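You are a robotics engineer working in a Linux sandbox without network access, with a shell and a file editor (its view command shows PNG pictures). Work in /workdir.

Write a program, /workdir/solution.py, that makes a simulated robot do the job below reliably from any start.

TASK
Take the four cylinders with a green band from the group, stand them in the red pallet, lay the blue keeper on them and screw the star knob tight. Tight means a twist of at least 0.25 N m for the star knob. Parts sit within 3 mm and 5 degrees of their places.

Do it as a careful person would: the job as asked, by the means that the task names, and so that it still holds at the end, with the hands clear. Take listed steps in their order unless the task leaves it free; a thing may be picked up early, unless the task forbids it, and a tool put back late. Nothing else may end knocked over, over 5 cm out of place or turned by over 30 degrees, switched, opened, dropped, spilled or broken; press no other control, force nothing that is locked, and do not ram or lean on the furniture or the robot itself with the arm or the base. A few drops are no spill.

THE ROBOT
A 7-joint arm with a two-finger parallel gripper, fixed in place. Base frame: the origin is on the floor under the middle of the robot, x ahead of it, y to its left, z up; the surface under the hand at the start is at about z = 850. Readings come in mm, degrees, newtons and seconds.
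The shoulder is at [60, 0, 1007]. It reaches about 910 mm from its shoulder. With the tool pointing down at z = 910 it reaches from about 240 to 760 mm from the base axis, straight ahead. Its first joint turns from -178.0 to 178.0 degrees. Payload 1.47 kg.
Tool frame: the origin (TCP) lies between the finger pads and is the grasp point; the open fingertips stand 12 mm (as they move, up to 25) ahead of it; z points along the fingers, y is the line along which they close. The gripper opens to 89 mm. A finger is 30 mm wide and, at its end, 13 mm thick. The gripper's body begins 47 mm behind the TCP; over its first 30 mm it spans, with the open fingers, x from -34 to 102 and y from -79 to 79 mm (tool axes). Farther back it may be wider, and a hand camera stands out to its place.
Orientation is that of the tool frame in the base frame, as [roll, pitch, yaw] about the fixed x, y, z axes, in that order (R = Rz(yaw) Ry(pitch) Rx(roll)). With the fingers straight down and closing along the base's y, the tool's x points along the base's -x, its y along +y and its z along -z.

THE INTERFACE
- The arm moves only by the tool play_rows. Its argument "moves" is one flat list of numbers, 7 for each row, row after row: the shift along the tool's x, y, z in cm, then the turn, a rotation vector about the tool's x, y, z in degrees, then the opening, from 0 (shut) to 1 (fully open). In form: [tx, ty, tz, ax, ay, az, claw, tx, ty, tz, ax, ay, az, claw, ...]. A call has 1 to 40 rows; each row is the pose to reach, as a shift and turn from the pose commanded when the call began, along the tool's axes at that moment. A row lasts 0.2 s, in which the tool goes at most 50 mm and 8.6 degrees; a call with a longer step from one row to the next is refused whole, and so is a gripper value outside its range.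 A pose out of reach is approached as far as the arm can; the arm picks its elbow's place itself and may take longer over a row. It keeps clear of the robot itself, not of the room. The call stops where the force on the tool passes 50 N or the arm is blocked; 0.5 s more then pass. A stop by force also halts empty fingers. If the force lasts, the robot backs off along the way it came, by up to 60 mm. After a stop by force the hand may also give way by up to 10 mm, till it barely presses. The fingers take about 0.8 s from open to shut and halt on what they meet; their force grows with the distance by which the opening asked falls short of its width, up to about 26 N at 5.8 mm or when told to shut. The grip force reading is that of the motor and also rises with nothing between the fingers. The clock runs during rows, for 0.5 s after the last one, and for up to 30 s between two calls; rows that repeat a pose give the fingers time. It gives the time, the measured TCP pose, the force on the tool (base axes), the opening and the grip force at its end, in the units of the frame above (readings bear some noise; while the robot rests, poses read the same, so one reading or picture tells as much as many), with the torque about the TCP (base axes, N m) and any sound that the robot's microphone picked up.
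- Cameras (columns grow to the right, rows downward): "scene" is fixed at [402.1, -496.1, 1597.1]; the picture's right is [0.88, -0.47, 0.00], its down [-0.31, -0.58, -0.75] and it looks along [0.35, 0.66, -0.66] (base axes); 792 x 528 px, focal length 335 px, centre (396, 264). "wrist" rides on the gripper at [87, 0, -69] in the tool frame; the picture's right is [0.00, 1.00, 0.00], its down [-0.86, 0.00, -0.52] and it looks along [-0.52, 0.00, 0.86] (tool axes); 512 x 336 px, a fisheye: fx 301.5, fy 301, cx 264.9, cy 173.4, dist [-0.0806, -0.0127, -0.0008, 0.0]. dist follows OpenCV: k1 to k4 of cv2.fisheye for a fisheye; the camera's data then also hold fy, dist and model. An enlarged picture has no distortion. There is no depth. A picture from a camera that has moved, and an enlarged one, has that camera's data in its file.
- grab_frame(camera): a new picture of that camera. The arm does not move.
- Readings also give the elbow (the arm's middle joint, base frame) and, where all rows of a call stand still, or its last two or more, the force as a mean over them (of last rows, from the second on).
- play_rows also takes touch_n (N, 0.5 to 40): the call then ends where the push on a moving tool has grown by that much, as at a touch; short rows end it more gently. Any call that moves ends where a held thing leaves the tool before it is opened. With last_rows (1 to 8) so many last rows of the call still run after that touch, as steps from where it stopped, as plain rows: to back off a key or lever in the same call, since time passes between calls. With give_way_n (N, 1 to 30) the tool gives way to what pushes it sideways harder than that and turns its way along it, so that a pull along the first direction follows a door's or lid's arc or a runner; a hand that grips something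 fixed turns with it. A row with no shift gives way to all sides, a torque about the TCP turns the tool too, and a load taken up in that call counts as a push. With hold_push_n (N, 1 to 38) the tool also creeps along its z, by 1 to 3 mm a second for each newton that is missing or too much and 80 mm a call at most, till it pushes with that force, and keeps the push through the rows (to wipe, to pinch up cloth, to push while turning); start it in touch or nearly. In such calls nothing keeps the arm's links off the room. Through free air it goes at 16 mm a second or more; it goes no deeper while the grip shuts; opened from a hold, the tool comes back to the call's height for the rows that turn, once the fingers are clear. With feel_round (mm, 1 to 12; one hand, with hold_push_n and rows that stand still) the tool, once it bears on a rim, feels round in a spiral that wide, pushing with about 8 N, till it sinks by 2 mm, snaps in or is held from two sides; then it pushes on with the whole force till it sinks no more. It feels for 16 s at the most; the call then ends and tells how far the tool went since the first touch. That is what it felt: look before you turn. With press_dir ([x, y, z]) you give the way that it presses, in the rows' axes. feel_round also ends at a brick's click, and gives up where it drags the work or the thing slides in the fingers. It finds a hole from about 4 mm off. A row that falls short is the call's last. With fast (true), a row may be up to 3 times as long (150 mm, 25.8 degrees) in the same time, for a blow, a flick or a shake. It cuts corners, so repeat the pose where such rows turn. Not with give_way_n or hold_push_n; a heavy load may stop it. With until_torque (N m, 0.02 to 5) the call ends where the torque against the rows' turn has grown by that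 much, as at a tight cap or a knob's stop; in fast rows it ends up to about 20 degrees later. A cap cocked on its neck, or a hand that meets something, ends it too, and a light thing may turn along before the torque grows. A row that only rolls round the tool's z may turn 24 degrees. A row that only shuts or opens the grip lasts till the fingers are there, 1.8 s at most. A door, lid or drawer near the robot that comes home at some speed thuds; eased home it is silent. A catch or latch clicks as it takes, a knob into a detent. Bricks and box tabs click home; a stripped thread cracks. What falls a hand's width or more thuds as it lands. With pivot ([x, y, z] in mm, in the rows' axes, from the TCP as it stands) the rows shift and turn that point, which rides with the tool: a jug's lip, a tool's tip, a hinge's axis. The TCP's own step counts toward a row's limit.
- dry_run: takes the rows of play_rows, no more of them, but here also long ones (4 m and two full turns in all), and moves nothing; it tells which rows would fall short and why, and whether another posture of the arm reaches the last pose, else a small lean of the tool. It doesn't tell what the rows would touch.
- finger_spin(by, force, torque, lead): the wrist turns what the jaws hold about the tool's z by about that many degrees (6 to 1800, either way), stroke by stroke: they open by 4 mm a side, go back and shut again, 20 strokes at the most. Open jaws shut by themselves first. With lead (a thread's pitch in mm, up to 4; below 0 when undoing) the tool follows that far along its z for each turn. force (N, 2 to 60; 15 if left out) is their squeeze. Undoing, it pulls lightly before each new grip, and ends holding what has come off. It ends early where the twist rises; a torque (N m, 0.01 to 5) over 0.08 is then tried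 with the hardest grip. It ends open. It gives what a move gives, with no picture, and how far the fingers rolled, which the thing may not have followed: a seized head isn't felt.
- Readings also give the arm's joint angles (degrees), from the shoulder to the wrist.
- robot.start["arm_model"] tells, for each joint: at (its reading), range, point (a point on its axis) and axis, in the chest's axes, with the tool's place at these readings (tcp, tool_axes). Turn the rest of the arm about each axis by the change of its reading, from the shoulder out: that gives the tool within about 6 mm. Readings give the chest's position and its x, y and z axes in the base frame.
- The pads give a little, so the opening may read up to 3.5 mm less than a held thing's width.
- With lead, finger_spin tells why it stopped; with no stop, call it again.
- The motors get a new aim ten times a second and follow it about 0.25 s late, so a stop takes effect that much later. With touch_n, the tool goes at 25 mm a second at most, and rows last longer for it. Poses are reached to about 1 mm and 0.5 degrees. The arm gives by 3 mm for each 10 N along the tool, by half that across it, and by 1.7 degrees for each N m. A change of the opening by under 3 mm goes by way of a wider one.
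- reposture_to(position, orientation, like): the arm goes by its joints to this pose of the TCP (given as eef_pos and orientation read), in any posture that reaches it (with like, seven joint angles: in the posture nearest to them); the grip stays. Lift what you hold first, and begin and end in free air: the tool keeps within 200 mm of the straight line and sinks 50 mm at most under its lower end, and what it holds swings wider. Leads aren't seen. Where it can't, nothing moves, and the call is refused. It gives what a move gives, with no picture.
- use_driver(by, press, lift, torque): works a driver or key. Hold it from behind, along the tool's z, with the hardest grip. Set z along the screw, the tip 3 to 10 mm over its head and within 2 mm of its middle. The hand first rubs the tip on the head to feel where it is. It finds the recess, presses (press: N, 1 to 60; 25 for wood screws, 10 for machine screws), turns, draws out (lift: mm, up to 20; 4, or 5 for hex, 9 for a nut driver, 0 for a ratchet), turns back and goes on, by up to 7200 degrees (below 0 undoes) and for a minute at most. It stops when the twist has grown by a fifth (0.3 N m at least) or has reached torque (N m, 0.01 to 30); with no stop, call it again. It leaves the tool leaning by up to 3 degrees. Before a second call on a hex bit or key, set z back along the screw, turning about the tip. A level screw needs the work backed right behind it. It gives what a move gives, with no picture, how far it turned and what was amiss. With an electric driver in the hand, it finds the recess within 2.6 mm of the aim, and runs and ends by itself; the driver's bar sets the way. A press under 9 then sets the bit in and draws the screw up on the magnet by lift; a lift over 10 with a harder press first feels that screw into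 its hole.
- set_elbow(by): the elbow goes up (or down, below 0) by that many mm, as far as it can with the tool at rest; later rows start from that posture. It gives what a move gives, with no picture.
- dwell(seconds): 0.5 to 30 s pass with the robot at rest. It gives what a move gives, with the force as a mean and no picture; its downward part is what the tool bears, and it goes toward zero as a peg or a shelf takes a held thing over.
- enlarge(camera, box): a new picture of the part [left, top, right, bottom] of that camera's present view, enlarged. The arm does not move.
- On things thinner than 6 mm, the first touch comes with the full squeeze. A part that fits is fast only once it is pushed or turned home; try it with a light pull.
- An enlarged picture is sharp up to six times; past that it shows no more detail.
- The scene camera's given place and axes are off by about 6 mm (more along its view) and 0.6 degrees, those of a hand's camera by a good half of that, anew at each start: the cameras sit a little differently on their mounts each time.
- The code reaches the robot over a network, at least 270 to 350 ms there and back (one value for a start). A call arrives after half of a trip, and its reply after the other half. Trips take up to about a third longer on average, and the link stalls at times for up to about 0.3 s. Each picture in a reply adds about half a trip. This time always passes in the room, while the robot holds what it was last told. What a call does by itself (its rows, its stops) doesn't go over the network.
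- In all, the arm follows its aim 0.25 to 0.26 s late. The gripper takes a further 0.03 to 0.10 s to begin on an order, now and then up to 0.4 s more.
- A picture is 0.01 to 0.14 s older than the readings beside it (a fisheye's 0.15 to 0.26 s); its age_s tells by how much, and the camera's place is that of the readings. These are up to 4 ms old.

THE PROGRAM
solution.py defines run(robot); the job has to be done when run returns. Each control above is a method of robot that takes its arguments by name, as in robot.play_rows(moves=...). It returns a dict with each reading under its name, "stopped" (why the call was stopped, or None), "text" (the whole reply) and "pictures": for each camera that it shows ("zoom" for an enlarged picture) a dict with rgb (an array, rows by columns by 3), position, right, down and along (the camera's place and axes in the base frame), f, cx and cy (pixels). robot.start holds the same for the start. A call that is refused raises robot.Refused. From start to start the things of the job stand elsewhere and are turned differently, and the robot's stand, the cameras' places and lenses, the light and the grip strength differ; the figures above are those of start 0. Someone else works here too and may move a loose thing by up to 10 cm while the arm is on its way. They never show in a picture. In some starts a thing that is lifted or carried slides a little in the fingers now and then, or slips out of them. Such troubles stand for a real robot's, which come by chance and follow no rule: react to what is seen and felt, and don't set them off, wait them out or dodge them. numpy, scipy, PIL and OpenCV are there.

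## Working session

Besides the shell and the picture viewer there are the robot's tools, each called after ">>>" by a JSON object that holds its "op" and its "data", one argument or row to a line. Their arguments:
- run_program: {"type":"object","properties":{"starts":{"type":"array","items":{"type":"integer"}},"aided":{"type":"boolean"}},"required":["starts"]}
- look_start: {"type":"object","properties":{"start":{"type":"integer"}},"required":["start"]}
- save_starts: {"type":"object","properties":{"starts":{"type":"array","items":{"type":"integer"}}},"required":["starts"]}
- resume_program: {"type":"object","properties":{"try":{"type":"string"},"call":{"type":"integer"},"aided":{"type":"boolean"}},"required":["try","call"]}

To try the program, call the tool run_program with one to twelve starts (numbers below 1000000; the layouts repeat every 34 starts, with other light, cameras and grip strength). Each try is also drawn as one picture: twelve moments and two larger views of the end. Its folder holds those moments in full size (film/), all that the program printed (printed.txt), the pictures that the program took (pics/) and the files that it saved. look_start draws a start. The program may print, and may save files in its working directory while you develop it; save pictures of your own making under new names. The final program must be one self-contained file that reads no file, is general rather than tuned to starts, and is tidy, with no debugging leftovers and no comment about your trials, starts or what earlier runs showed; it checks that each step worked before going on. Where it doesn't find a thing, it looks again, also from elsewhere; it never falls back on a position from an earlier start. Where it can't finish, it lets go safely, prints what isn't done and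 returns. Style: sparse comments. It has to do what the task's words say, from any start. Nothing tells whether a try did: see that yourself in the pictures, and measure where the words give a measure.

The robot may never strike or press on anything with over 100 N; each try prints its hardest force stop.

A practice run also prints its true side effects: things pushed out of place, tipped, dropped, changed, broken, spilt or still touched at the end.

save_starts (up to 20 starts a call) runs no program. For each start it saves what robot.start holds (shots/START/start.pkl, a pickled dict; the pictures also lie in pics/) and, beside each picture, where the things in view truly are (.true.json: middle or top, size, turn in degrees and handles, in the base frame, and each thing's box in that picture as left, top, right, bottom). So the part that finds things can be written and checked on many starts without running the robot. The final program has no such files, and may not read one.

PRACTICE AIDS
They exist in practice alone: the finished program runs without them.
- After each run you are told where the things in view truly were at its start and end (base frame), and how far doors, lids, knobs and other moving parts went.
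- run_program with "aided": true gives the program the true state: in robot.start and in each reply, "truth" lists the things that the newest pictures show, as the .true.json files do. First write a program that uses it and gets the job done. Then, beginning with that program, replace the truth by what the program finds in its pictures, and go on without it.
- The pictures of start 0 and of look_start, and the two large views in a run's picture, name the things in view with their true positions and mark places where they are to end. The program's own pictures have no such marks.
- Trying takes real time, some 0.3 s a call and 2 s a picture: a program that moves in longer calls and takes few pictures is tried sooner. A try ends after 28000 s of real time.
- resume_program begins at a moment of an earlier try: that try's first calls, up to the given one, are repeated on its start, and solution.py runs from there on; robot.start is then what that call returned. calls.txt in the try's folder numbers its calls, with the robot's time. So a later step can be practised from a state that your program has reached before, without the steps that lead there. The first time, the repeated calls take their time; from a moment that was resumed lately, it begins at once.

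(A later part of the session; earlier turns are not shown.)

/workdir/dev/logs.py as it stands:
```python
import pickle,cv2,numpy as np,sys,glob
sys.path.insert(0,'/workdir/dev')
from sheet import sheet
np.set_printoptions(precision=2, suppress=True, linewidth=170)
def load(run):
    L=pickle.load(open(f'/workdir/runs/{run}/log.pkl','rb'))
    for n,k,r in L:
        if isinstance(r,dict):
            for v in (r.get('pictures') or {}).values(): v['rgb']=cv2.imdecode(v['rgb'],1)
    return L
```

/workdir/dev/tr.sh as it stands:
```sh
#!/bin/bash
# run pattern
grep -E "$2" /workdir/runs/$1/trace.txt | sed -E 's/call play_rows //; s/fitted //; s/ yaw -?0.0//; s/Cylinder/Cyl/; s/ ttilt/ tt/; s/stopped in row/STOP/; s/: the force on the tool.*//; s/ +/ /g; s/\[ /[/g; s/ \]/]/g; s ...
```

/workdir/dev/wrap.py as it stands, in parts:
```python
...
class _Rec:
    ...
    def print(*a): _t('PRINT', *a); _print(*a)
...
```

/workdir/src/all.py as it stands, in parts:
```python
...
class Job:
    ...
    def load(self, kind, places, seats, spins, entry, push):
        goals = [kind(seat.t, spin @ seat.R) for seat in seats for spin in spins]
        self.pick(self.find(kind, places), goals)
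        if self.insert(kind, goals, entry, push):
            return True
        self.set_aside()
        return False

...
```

>>> {"op": "run_program", "data": {
  "starts": [0,9,1],
  "aided": true
}}

```text
start 0: the program ran to its end; ended at 286 s after 155 calls; force stops 0; side effects: none; picture: runs/024_start0/film.png
truly, at the start (base frame, mm): transfer pallet middle [186.0, 324.0, 936.0], turned 77.0 degrees; banded cylinder middle [324.0, 483.0, 909.0], turned 151.0 degrees; banded cylinder middle [544.0, 306.0, 909.0], turned 142.0 degrees; banded cylinder middle [363.0, 696.0, 909.0], turned 90.0 degrees; banded cylinder middle [184.0, 575.0, 909.0], turned -93.0 degrees; keeper cross middle [403.0, 110.0, 874.0], turned -20.0 degrees; star knob middle [549.0, 103.0, 869.0], turned -30.0 degrees
truly, at the end (base frame, mm): transfer pallet middle [185.0, 320.0, 936.0], turned 78.0 degrees; banded cylinder middle [324.0, 483.0, 909.0], turned 151.0 degrees; banded cylinder middle [544.0, 306.0, 909.0], turned 142.0 degrees; banded cylinder middle [363.0, 696.0, 909.0], turned 90.0 degrees; banded cylinder middle [184.0, 575.0, 909.0], turned -93.0 degrees; keeper cross middle [403.0, 110.0, 874.0], turned -20.0 degrees; star knob middle [240.0, 355.0, 877.0], turned -1.0 degrees; black cylinder middle [490.0, 443.0, 909.0], turned 66.0 degrees; black cylinder middle [488.0, 517.0, 909.0], turned 29.0 degrees; keeper tray middle [436.0, 98.0, 857.0], turned -20.0 degrees; black cylinder middle [564.0, 443.0, 909.0], turned 103.0 degrees; black cylinder middle [484.0, 590.0, 909.0], turned -8.0 degrees; black cylinder middle [560.0, 517.0, 909.0], turned 140.0 degrees
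.0, 1)] 
above [0, 3] tcp [ 188.6  327.  1068. ] F [-0.06, -0.29, -0.73] T [-0.01, 0.01, -0.05] o 39.4 [([185.0, 320.0, 936.0], 78.0, 0), ([189.0, 327.0, 1040.0], 109.0, 0)] 
  down tcp [ 188.2  327.  1064.7] F [0.3, -1.1, 0.3] T [-0.03, 0.04, 0.02] o 39.4 [([185.0, 320.0, 936.0], 78.0, 0), ([188.0, 326.0, 1037.0], 109.0, 0)] stopped in row 6: the force on
  push tcp [ 188.2  327.  1064.9] F [-0.31, -1.04, 4.32] T [-0.08, 0.06, 0.0] o 39.4 [([185.0, 320.0, 936.0], 78.0, 0), ([188.0, 327.0, 1037.0], 109.0, 0)] 
above [0, -3] tcp [ 189.3  321.4 1068. ] F [-0.06, 0.18, 0.11] T [-0.02, -0.01, -0.04] o 39.4 [([185.0, 320.0, 936.0], 78.0, 0), ([189.0, 321.0, 1040.0], 109.0, 1)] 
  down tcp [ 189.3  322.2 1064.9] F [1.4, -0.8, 0.7] T [-0.01, 0.01, -0.03] o 39.4 [([185.0, 320.0, 936.0], 78.0, 0), ([189.0, 321.0, 1037.0], 109.0, 1)] stopped in row 5: the force on
  push tcp [ 189.9  322.  1064.4] F [-0.05, -0.86, 4.31] T [0.02, -0.03, 0.0] o 39.4 [([185.0, 320.0, 936.0], 78.0, 0), ([189.0, 321.0, 1037.0], 109.0, 1)] 
above [0, 0] tcp [ 188.1  323.3 1067.7] F [-0.11, -0.18, -0.14] T [0.01, 0.0, 0.02] o 39.4 [([185.0, 320.0, 936.0], 78.0, 0), ([188.0, 322.0, 1040.0], 109.0, 1)] 
  down tcp [ 188.8  324.2 1065. ] F [-0.1, 0.5, -0.2] T [0.0, -0.01, 0.01] o 39.4 [([185.0, 320.0, 936.0], 78.0, 0), ([188.0, 324.0, 1037.0], 109.0, 1)] stopped in row 6: the force on
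  push tcp [ 188.9  324.1 1065.1] F [-0.49, -0.82, 4.48] T [-0.09, 0.03, 0.04] o 39.4 [([185.0, 320.0, 936.0], 78.0, 0), ([188.0, 324.0, 1037.0], 109.0, 0)] 
rolled tcp [ 188.9  323.6 1065.1] F [-0.3, -0.2, 4.1] T [-0.02, 0.01, -0.02] o 39.4 [([185.0, 320.0, 936.0], 78.0, 0), ([189.0, 323.0, 1037.0], -11.0, 1)] 
rolled tcp [ 189.2  323.7 1065. ] F [1.0, -0.5, 5.2] T [-0.06, -0.03, -0.01] o 39.4 [([185.0, 320.0, 936.0], 78.0, 0), ([189.0, 323.0, 1037.0], -132.0, 1)] 
pulled tcp [ 189.   323.  1068.6] F [0.08, 0.19, -0.18] T [0.03, 0.01, 0.0] o 39.4 [([185.0, 320.0, 936.0], 78.0, 0), ([189.0, 322.0, 1040.0], -131.0, 1)] 
fingers rolled: 0.0
strokes: 0
stopped: the grip shut on nothing
spun tcp [ 190.1  322.1 1065.6] F [0.06, -0.13, 0.06] T [0.0, 0.03, 0.03] o 0.0 [([185.0, 320.0, 936.0], 78.0, 0), ([240.0, 355.0, 877.0], -1.0, 180)] the grip shut on nothing
fingers rolled: 0.0
strokes: 0
stopped: the jaws are shut, and hold nothing
spun tcp [ 190.   322.  1065.6] F [0.01, 0.18, 0.06] T [-0.01, -0.01, -0.01] o 0.0 [([185.0, 320.0, 936.0], 78.0, 0), ([240.0, 355.0, 877.0], -1.0, 180)] the jaws are shut, and hold no

start 9: the program ran to its end; ended at 116 s after 55 calls; force stops 0; side effects: none; picture: runs/024_start9/film.png
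truly, at the start (base frame, mm): transfer pallet middle [271.0, 243.0, 936.0], turned -45.0 degrees; banded cylinder middle [236.0, 599.0, 909.0], turned -110.0 degrees; banded cylinder middle [282.0, 443.0, 909.0], turned -104.0 degrees; banded cylinder middle [613.0, 256.0, 909.0], turned 147.0 degrees; banded cylinder middle [332.0, 533.0, 909.0], turned -128.0 degrees; keeper cross middle [499.0, 79.0, 874.0], turned -57.0 degrees; star knob middle [392.0, 405.0, 865.0], turned -130.0 degrees; black cylinder middle [525.0, 407.0, 909.0], turned 66.0 degrees; black cylinder middle [523.0, 481.0, 909.0], turned 29.0 degrees; black cylinder middle [520.0, 554.0, 909.0], turned -8.0 degrees; black cylinder middle [599.0, 407.0, 909.0], turned 103.0 degrees; black cylinder middle [596.0, 482.0, 909.0], turned 140.0 degrees; black cylinder middle [519.0, 630.0, 909.0], turned -45.0 degrees
truly, at the end (base frame, mm): transfer pallet middle [271.0, 243.0, 936.0], turned -45.0 degrees; banded cylinder middle [236.0, 599.0, 909.0], turned -110.0 degrees; banded cylinder middle [219.0, 515.0, 909.0], turned -104.0 degrees; banded cylinder middle [613.0, 256.0, 909.0], turned 147.0 degrees; banded cylinder middle [332.0, 533.0, 909.0], turned -128.0 degrees; keeper cross middle [499.0, 79.0, 874.0], turned -57.0 degrees; star knob middle [330.0, 379.0, 865.0], turned -27.0 degrees; black cylinder middle [525.0, 407.0, 909.0], turned 66.0 degrees; black cylinder middle [523.0, 481.0, 909.0], turned 29.0 degrees; black cylinder middle [520.0, 554.0, 909.0], turned -8.0 degrees; black cylinder middle [599.0, 407.0, 909.0], turned 103.0 degrees; black cylinder middle [596.0, 482.0, 909.0], turned 140.0 degrees; black cylinder middle [519.0, 630.0, 909.0], turned -45.0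 degrees; keeper tray middle [518.0, 49.0, 857.0], turned -57.0 degrees
Traceback (most recent call last):
  File "solution.py", line 1101, in run
    try: _run(_Rec(robot))
         ~~~~^^^^^^^^^^^^^
  File "solution.py", line 1029, in run
    job.travel(seat.t + 60 * Z, R)
    ~~~~~~~~~~^^^^^^^^^^^^^^^^^^^^
  File "solution.py", line 755, in travel
    self.require(arm.move(ps[0], step=12), "rising")
    ~~~~~~~~~~~~^^^^^^^^^^^^^^^^^^^^^^^^^^^^^^^^^^^^
  File "solution.py", line 763, in require
    raise Setback(f"the arm {'was stopped' if self.arm.reply['stopped'] else 'fell short'} while {doing}")
<run_path>.Setback: the arm was stopped while rising

start 1: the program ran to its end; ended at 394 s after 158 calls; force stops 0; side effects: none; picture: runs/024_start1/film.png
truly, at the start (base frame, mm): transfer pallet middle [193.0, 303.0, 936.0], turned 124.0 degrees; banded cylinder middle [199.0, 616.0, 909.0], turned 163.0 degrees; banded cylinder middle [308.0, 452.0, 909.0], turned 119.0 degrees; banded cylinder middle [549.0, 353.0, 909.0], turned -140.0 degrees; banded cylinder middle [387.0, 568.0, 909.0], turned 128.0 degrees; keeper cross middle [468.0, 29.0, 873.0], turned 78.0 degrees; star knob middle [587.0, 293.0, 865.0], turned -169.0 degrees; black cylinder middle [490.0, 443.0, 909.0], turned 66.0 degrees; black cylinder middle [488.0, 517.0, 909.0], turned 29.0 degrees
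truly, at the end (base frame, mm): transfer pallet middle [191.0, 301.0, 936.0], turned 125.0 degrees; banded cylinder middle [199.0, 616.0, 909.0], turned 163.0 degrees; banded cylinder middle [308.0, 452.0, 909.0], turned 119.0 degrees; banded cylinder middle [549.0, 353.0, 909.0], turned -140.0 degrees; banded cylinder middle [387.0, 568.0, 909.0], turned 128.0 degrees; keeper cross middle [468.0, 29.0, 873.0], turned 78.0 degrees; star knob middle [191.0, 301.0, 1025.0], turned -123.0 degrees; black cylinder middle [490.0, 443.0, 909.0], turned 66.0 degrees; black cylinder middle [488.0, 517.0, 909.0], turned 29.0 degrees; keeper tray middle [489.0, 121.0, 857.0], turned -34.0 degrees; black cylinder middle [564.0, 443.0, 909.0], turned 103.0 degrees; black cylinder middle [484.0, 590.0, 909.0], turned -8.0 degrees; black cylinder middle [560.0, 517.0, 909.0], turned 140.0 degrees
 o 39.3 [([191.0, 301.0, 936.0], 125.0, 0), ([191.0, 302.0, 1036.0], 46.0, 0)] 
above [0, 3] tcp [ 191.4  305.5 1064.4] F [0.1, -0.1, -0.39] T [0.02, -0.04, 0.0] o 39.3 [([191.0, 301.0, 936.0], 125.0, 0), ([193.0, 306.0, 1042.0], 46.0, 0)] 
  down tcp [ 192.5  304.6 1060. ] F [-0.2, -0.3, -0.1] T [-0.02, 0.03, 0.0] o 39.3 [([191.0, 301.0, 936.0], 125.0, 0), ([193.0, 305.0, 1037.0], 46.0, 0)] stopped in row 6: the force on
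  push tcp [ 192.1  305.1 1059.9] F [-0.54, -1.22, 4.07] T [-0.08, 0.05, 0.01] o 39.3 [([191.0, 301.0, 936.0], 125.0, 0), ([193.0, 305.0, 1037.0], 46.0, 0)] 
above [0, -3] tcp [ 191.7  298.6 1064.5] F [-0.36, 0.23, -0.11] T [0.0, -0.04, 0.01] o 39.3 [([191.0, 301.0, 936.0], 125.0, 0), ([193.0, 299.0, 1042.0], 46.0, 0)] 
  down tcp [ 192.4  298.2 1059.5] F [-1.1, -0.2, 1.0] T [0.01, 0.01, 0.01] o 39.3 [([191.0, 301.0, 936.0], 125.0, 0), ([193.0, 299.0, 1037.0], 46.0, 0)] stopped in row 6: the force on
  push tcp [ 193.2  299.4 1059.5] F [0.0, -0.4, 4.27] T [0.0, 0.01, 0.0] o 39.3 [([191.0, 301.0, 936.0], 125.0, 0), ([194.0, 300.0, 1037.0], 46.0, 1)] 
above [0, 0] tcp [ 190.8  301.9 1064.6] F [-0.01, -0.31, -0.23] T [0.0, -0.01, 0.01] o 39.3 [([191.0, 301.0, 936.0], 125.0, 0), ([193.0, 302.0, 1042.0], 46.0, 1)] 
  down tcp [ 190.8  301.8 1058.8] F [-0.4, -0.3, -0.3] T [0.01, 0.04, -0.01] o 39.3 [([191.0, 301.0, 936.0], 125.0, 0), ([192.0, 301.0, 1036.0], 46.0, 0)] stopped in row 6: the force on
  push tcp [ 190.8  302.1 1058.5] F [-1.96, -3.16, 4.27] T [-0.14, 0.08, 0.01] o 39.3 [([191.0, 301.0, 936.0], 125.0, 0), ([192.0, 302.0, 1036.0], 46.0, 0)] 
rolled tcp [ 191.7  302.2 1052.4] F [0.2, -2.2, 3.2] T [-0.21, -0.41, 0.02] o 39.3 [([191.0, 301.0, 936.0], 125.0, 0), ([191.0, 301.0, 1030.0], -74.0, 0)] 
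rolled tcp [ 193.1  300.7 1052.3] F [-1.3, 0.5, 0.6] T [0.0, 0.05, -0.02] o 39.3 [([191.0, 301.0, 936.0], 125.0, 0), ([191.0, 301.0, 1030.0], -122.0, 0)] stopped in row 7: the arm was 
pulled tcp [ 193.   301.  1052.8] F [0.5, 0.7, -1.1] T [-0.17, 0.22, -0.02] o 39.3 [([191.0, 301.0, 936.0], 125.0, 0), ([191.0, 301.0, 1030.0], -122.0, 0)] stopped in row 3: the force on
fingers rolled: 720.0
strokes: 6
spun tcp [ 190.6  301.3 1049.9] F [0.04, -0.04, -0.03] T [0.01, -0.01, 0.0] o 58.0 [([191.0, 301.0, 936.0], 125.0, 0), ([191.0, 301.0, 1028.0], -122.0, 0)] 
fingers rolled: 720.0
strokes: 5
spun tcp [ 191.9  300.5 1046.7] F [0.09, 0.12, -0.2] T [-0.03, -0.06, 0.02] o 58.0 [([191.0, 301.0, 936.0], 125.0, 0), ([191.0, 301.0, 1025.0], -123.0, 0)]
```

```bash
cd /workdir && for r in 024_start0 024_start1; do grep -E "^(pallet|above|  down|  push)" runs/$r/printed.txt | sed -E 's/ +/ /g; s/\.0([],)])/\1/g; s/, /,/g; s/ o 39\..//; s/ T \[[^]]*\]//; s/,936\]/]/; s/stopped in row ([0-9]+).*/S\1/' | head -22| cut -c1-130; done; tail -12 runs/024_start9/trace.txt | cut -c1-200
```

```text
pallet [185.76 324.52 849.92] p0 [ 188.36 323.82 1057.61]
above [0,0] tcp [ 188.8 323.8 1069.1] F [0.08,0.2,-0.09] [([186,324],77,0),([189,323,1042],109,1)] 
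 down tcp [ 190. 324.1 1064.9] F [0.8,0.3,-0.3] [([186,324],77,0),([189,323,1037],109,1)] S5
 push tcp [ 189.8 323.2 1064. ] F [-0.32,-0.78,4.11] [([186,324],77,0),([189,323,1037],109,1)] 
above [1.5,0] tcp [ 190.2 323.6 1068.7] F [0.22,-0.25,-0.27] [([186,324],77,0),([190,323,1041],109,1)] 
 down tcp [ 190.6 324.3 1064.7] F [0.3,-0.1,0.9] [([186,324],77,0),([190,324,1037],109,1)] S6
 push tcp [ 190.1 323.8 1064.6] F [1.03,0.29,3.79] [([186,324],77,0),([190,324,1037],109,1)] 
above [-1.5,0] tcp [ 186.7 324. 1068.4] F [0.01,-0.05,-0.33] [([186,324],77,0),([186,323,1040],109,1)] 
 down tcp [ 186.3 324.2 1060.7] F [-0.4,1.4,-1] [([186,324],77,0),([186,324,1033],109,1)] S7
 push tcp [ 186.6 324.5 1058.3] F [-0.5,1.89,3.07] [([186,324],77,0),([186,324,1030],109,0)] 
above [0,1.5] tcp [ 188.6 325. 1067.2] F [-0.29,0.13,-0.53] [([185,320],78,0),([188,324,1039],109,1)] 
 down tcp [ 188.1 325.8 1064.9] F [0.1,-0.3,0.2] [([185,320],78,0),([188,325,1037],109,1)] S5
 push tcp [ 188.1 325.4 1064.9] F [0.17,-0.09,3.96] [([185,320],78,0),([188,325,1037],109,1)] 
above [0,-1.5] tcp [ 188.9 321.9 1068.1] F [-0.24,-0.09,-0.2] [([185,320],78,0),([189,322,1040],109,0)] 
 down tcp [ 189.7 322.8 1065.2] F [-0.1,-1,-0.3] [([185,320],78,0),([189,323,1037],109,0)] S4
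 push tcp [ 189.7 322.7 1065.2] F [-0.45,-1.14,4.14] [([185,320],78,0),([189,323,1037],109,0)] 
above [3,0] tcp [ 192.2 322.7 1067.8] F [-0.26,-0.37,-0.27] [([185,320],78,0),([191,323,1040],109,0)] 
 down tcp [ 192.6 323.3 1064.8] F [-0.4,0.6,0.2] [([185,320],78,0),([192,323,1037],109,0)] S5
 push tcp [ 192.6 324.4 1064.9] F [-0.09,-0.18,4.29] [([185,320],78,0),([192,324,1037],109,0)] 
above [-3,0] tcp [ 184.8 323.8 1068.9] F [0.12,-0.22,-0.43] [([185,320],78,0),([184,323,1041],109,1)] 
 down tcp [ 185. 323.7 1064. ] F [-0.3,0,0.4] [([185,320],78,0),([184,323,1037],109,1)] S5
 push tcp [ 185. 323.5 1064.6] F [-0.36,-0.56,4.2] [([185,320],78,0),([184,323,1037],108,1)] 
pallet [192.72 303.08 850. ] p0 [ 191.88 302.49 1054.14]
above [0,0] tcp [ 191.7 303.1 1065.1] F [0.17,-0.35,-0.2] [([193,303],124,0),([193,303,1042],46,2)] 
 down tcp [ 191.6 303.2 1053.6] F [-0.1,1.8,-1.3] [([193,303],124,0),([193,303,1030],46,0)] S10
 push tcp [ 191.2 303.4 1053.5] F [-4.51,-1.42,4.5] [([193,303],124,0),([193,303,1030],46,0)] 
above [1.5,0] tcp [ 193.5 302.5 1063.8] F [0.07,0.08,-0.28] [([193,302],124,0),([195,302,1041],46,0)] 
 down tcp [ 193.5 302.2 1059.5] F [-0.1,-0.5,0.7] [([193,302],124,0),([195,302,1037],46,0)] S5
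 push tcp [ 192.4 302.7 1058.1] F [-2.15,-1.48,3.73] [([193,302],124,0),([194,302,1036],46,0)] 
above [-1.5,0] tcp [ 190.2 303.5 1064.1] F [0.11,0.54,-0.67] [([193,302],124,0),([192,303,1042],46,0)] 
 down tcp [ 191. 302.7 1053.4] F [1.8,2.6,-0.3] [([193,302],124,0),([193,302,1030],46,0)] S9
 push tcp [ 191. 302.6 1053.5] F [1.88,0.15,3.83] [([193,302],124,0),([193,302,1030],46,0)] 
above [0,1.5] tcp [ 191.7 303.9 1063.7] F [0.22,0.09,-0.08] [([191,301],124,0),([193,304,1041],46,0)] 
 down tcp [ 191.8 303.4 1059.8] F [-0.2,-0.8,0.7] [([191,301],124,0),([193,304,1037],46,0)] S6
 push tcp [ 191.3 304.1 1059.9] F [-0.41,-0.75,4.11] [([191,301],124,0),([193,304,1037],46,0)] 
above [0,-1.5] tcp [ 192.1 300.9 1064.7] F [-0.08,-0.09,-0.43] [([191,301],124,0),([193,301,1042],46,0)] 
 down tcp [ 191.2 301.3 1059. ] F [-0.4,0.1,0] [([191,301],124,0),([192,302,1036],46,0)] S7
 push tcp [ 190.3 301.6 1053.3] F [-2.45,-0.69,1.95] [([191,301],124,0),([191,301,1030],46,0)] 
above [3,0] tcp [ 195.2 301.9 1064.5] F [0.31,0.08,-0.69] [([191,301],125,0),([197,302,1041],46,0)] 
 down tcp [ 195.4 303.3 1060.4] F [-0.1,-0.4,0.4] [([191,301],125,0),([196,303,1037],46,0)] S6
 push tcp [ 195.2 303.5 1059.7] F [0.17,0.32,3.89] [([191,301],125,0),([196,303,1037],46,1)] 
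above [-3,0] tcp [ 189. 301.7 1064.3] F [0.15,-0.17,-0.15] [([191,301],125,0),([190,302,1041],46,0)] 
 down tcp [ 188.8 301.6 1058.6] F [0,-0.5,0.4] [([191,301],125,0),([191,301,1036],46,0)] S6
 push tcp [ 188.9 302. 1058.6] F [1.49,-2.65,3.86] [([191,301],125,0),([191,302,1036],46,0)] 
    try: _run(_Rec(robot))
         ~~~~^^^^^^^^^^^^^
  File "solution.py", line 1029, in run
    job.travel(seat.t + 60 * Z, R)
    ~~~~~~~~~~^^^^^^^^^^^^^^^^^^^^
  File "solution.py", line 755, in travel
    self.require(arm.move(ps[0], step=12), "rising")
    ~~~~~~~~~~~~^^^^^^^^^^^^^^^^^^^^^^^^^^^^^^^^^^^^
  File "solution.py", line 763, in require
    raise Setback(f"the arm {'was stopped' if self.arm.reply['stopped'] else 'fell short'} while {doing}")
<run_path>.Setback: the arm was stopped while rising
```

```bash
cd /workdir && for r in 024_start0 024_start1 024_start9; do dev/tr.sh $r 'Knob|take_on|calibrate \[|route' | head -12; done; dev/tr.sh 024_start9 'call' | tail -3
```

```text
#40 calibrate [90.88 -1.31 -71.94 0.06 0.32 0.09]
#46 identify Knob [550.3 101.4 853.4] tilt 1.5 sup [0.7 0.97 0.92] err [1.1 -1.3 -0.4] yaw 0.2 tt 0
#49 pick Knob [549.8 101.6 853.4] tilt 1.5 sup [0.88] err [0.6 -1.1 -0.4] yaw 0.9 tt 0
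#51 take_on [0.1 0.8 36.8] axis [-1.3 -0.1 0.] open 64.1
#54 examine Knob [549.6 100.3 878.8] tilt 1.1 sup [0.76] err [-0.5 -0.5 -1.] yaw 1.3 tt 1
#54 take_on [-0. 0.8 37.9] axis [-0.9 -0.4 0.] open 39.4
#54 route to [186. 325. 1096.] z 948..1096 len 450 twist -100
#57 examine Knob [183.5 324.8 1035.9] tilt 0.6 sup [0.79] err [-2.5 1.6 1.1] yaw 0.3 tt 0
#57 take_on [2.6 0.7 41.7] axis [-0.7 -0.1 0.] open 39.4
#40 calibrate [84.81 1.25 -69.52 -0.05 0.12 -0.2]
#46 identify Knob [588.1 293.2 851.] tilt 0.8 sup [0.94 0.94 0.78] err [0.9 0.1 1.2] yaw 0.3 tt 0
#49 pick Knob [588.6 291.3 850.1] tilt 1.0 sup [0.88] err [1.3 -1.8 0.3] yaw 0.2 tt 0
#53 take_on [1.2 -0.1 37.2] axis [0.9 -0. 0.] open 63.9
#56 examine Knob [587.2 292.6 875.] tilt 0.7 sup [0.78] err [1.1 0.4 -0.8] yaw -0.4 tt 0
#56 take_on [-1.4 -0.2 38.2] axis [0.8 -0.4 0.] open 39.3
#56 route to [193. 303. 1096.] z 914..1096 len 454 twist -100
#60 examine Knob [193.2 303.9 1039.] tilt 1.7 sup [0.77] err [-0.1 1.2 0.2] yaw -0.2 tt 0
#60 take_on [-1.5 0.1 38.1] axis [1. -1.2 0.] open 39.3
#40 calibrate [84.45 -0.69 -70.12 -0.13 0.32 0.4]
#46 identify Knob [392.6 406.3 850.9] tilt 0.6 sup [0.9 1. 0.93] err [0.5 1.3 1.1] yaw 0.3 tt 0
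#49 pick Knob [393.4 403.1 850.1] tilt 0.6 sup [0.86] err [1.3 -1.9 0.3] yaw 0.4 tt 0
#51 take_on [0.1 0.9 37.1] axis [0.3 0.1 0.] open 64.2
#54 examine Knob [393.4 404.9 873.8] tilt 0.7 sup [0.81] err [0.4 -0.3 -2.] yaw 0.2 tt 0
#54 take_on [-2.5 -0.4 38.3] axis [0.1 -1. 0.] open 39.2
#54 route to [271. 244. 1096.] z 957..1096 len 202 twist -100
#51 t=108 p=[394.1 403.7 887.2] F=[0.2,-0.5,0.7] T=[-0.06,0.0,0.0] o=64.2 
#55 t=116 p=[393.8 402.2 955.7] F=[-0.4,-0.8,-0.7] T=[0.02,0.01,0.0] o=0.0 STOP 9: the held thing left the too
#55 PRINT Traceback (most recent call last):
```

```bash
cd /workdir && cat dev/rv.py && python - <<'EOF'
import pickle,cv2,numpy as np
ims=[]
for r,ks in (('022_start0',(431,436,377)),('022_start9',(349,353,296))):
    L=pickle.load(open(f'runs/{r}/log.pkl','rb'))
    row=[]
    for k in ks:
        p=L[k][2]['pictures']['zoom']; im=cv2.imdecode(p['rgb'],1)[...,::-1]; print(im.shape)
        row.append(cv2.resize(im,(420,420)))
    ims.append(np.hstack(row))
cv2.imwrite('pics/k_a.png',np.vstack(ims))
EOF
```

```text
from logs import *
import re,warnings,time
exec(open('/workdir/src/all.py').read())
NAMES={Pallet:'transfer pallet',Cylinder:'banded cylinder',Keeper:'keeper cross',Knob:'star knob'}
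UP={Pallet:86,Cylinder:0,Keeper:20,Knob:15.2}
class Run:
    def __init__(s,name):
        s.L=load(name);s.name=name
        class Rb: start=s.L[0][2]
        a=Arm(Rb);s.pose={}
        try: s.trace=open(f'/workdir/runs/{name}/trace.txt').read()
        except OSError: s.trace=''
        m=re.search(r'calibrate \[(.*)\]',s.trace)
        s.mount=np.array(m.group(1).split(),float) if m else a.mount
        for i,(n,k,r) in enumerate(s.L):
            if isinstance(r,dict) and 'eef_pos' in r: a.read(r)
            s.pose[i]=a.p,a.R
    def view(s,i):
        P=s.L[i][2]['pictures'];return View(P.get('zoom') or P['wrist'],*s.pose[i],s.mount.copy())
    def truth(s,i,kind=None):
        return [t for t in s.L[i][2].get('truth') or [] if kind is None or t['name']==NAMES[kind]]
    def calls(s,name): return [i for i,e in enumerate(s.L) if e[0]==name]
def true_part(kind,t): return kind(np.array(t['centre'])-UP[kind]*Z,turn(Z*t['yaw']))
def overlay(part,v,reach=2,gain=1.0,text=''):
    im=np.uint8(np.clip(np.nan_to_num(v.rgb[...,::-1])*gain,0,255)).copy()
    if part is not None:
      for col,e in part.edges(part.R.T@(v.eye-part.t)):
        if not e.size: continue
        e=e@part.R.T;e[0]+=part.t;ac,off,f,vis=find_edges(v,e,col,reach)
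        for u,w,o,d in zip(*v.project(e[0]),f,off):
            if abs(u)+abs(w)<1e4: cv2.circle(im,(int(u*16),int(w*16)),26,(0,255,255) if o and abs(d)<.8 else (255,0,255) if o else (0,0,255),-1,cv2.LINE_AA,4)
    cv2.putText(im,text,(5,18),0,.55,(255,255,255),1)
    return im
(512, 512, 3)
(512, 512, 3)
(512, 512, 3)
(512, 512, 3)
(512, 512, 3)
(512, 512, 3)
```

View /workdir/pics/k_a.png

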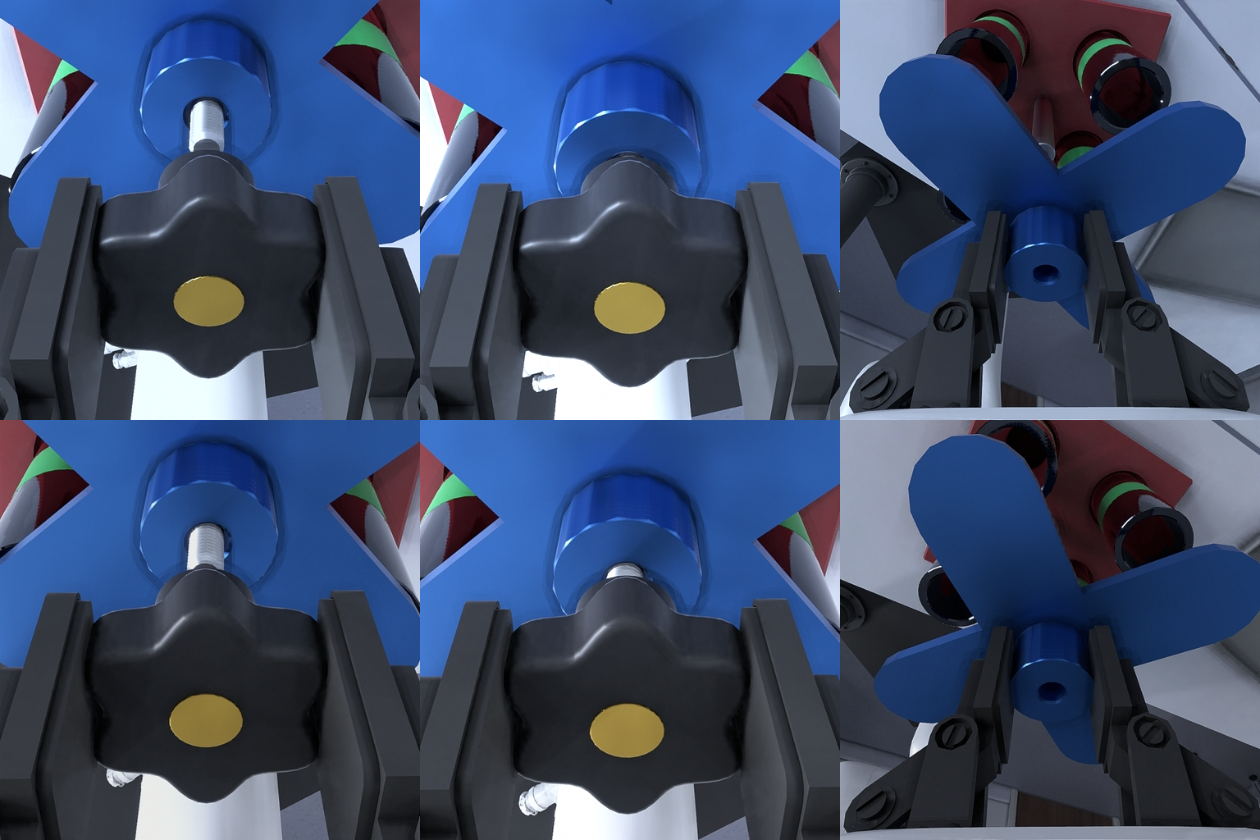

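```bash
cd /workdir && cat dev/ed.py && python - <<'EOF'
import pickle,numpy as np
L=pickle.load(open('dev/layouts.pkl','rb'))
print(type(L), len(L))
k=list(L)[0]; 
for s in L:
    d=L[s]
    T=d if isinstance(d,list) else d.get('things') or d
    try:
        P=[t for t in T if t['name']=='transfer pallet'][0]; c=np.array(P['centre'])
        print(s, round(float(np.hypot(c[0]-60,c[1]))), round(float(np.degrees(np.arctan2(c[1],c[0]-60)))), end=' | ')
    except Exception as e: print(s,'?',end=' | ')
EOF
```

```text
def edit(path,*pairs):
    s=open('/workdir/'+path).read()
    for a,b in zip(pairs[::2],pairs[1::2]):
        assert s.count(a)==1,(s.count(a),a)
        s=s.replace(a,b)
    open('/workdir/'+path,'w').write(s)
def between(path,a,b,new):
    s=open('/workdir/'+path).read();i=s.index(a);j=s.index(b,i) if b else len(s)
    open('/workdir/'+path,'w').write(s[:i]+new+s[j:])
<class 'dict'> 34
0 348 69 | 1 331 66 | 2 352 78 | 3 618 82 | 4 340 53 | 5 325 52 | 6 419 72 | 7 351 65 | 8 312 40 | 9 322 49 | 10 310 61 | 11 361 51 | 12 417 70 | 13 427 43 | 14 391 20 | 15 429 50 | 16 324 20 | 17 375 59 | 18 386 57 | 19 350 67 | 20 400 64 | 21 354 11 | 22 346 60 | 23 390 67 | 24 330 53 | 25 389 65 | 26 419 73 | 27 379 71 | 28 470 66 | 29 330 72 | 30 359 66 | 31 350 67 | 32 396 52 | 33 359 71 | 
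```

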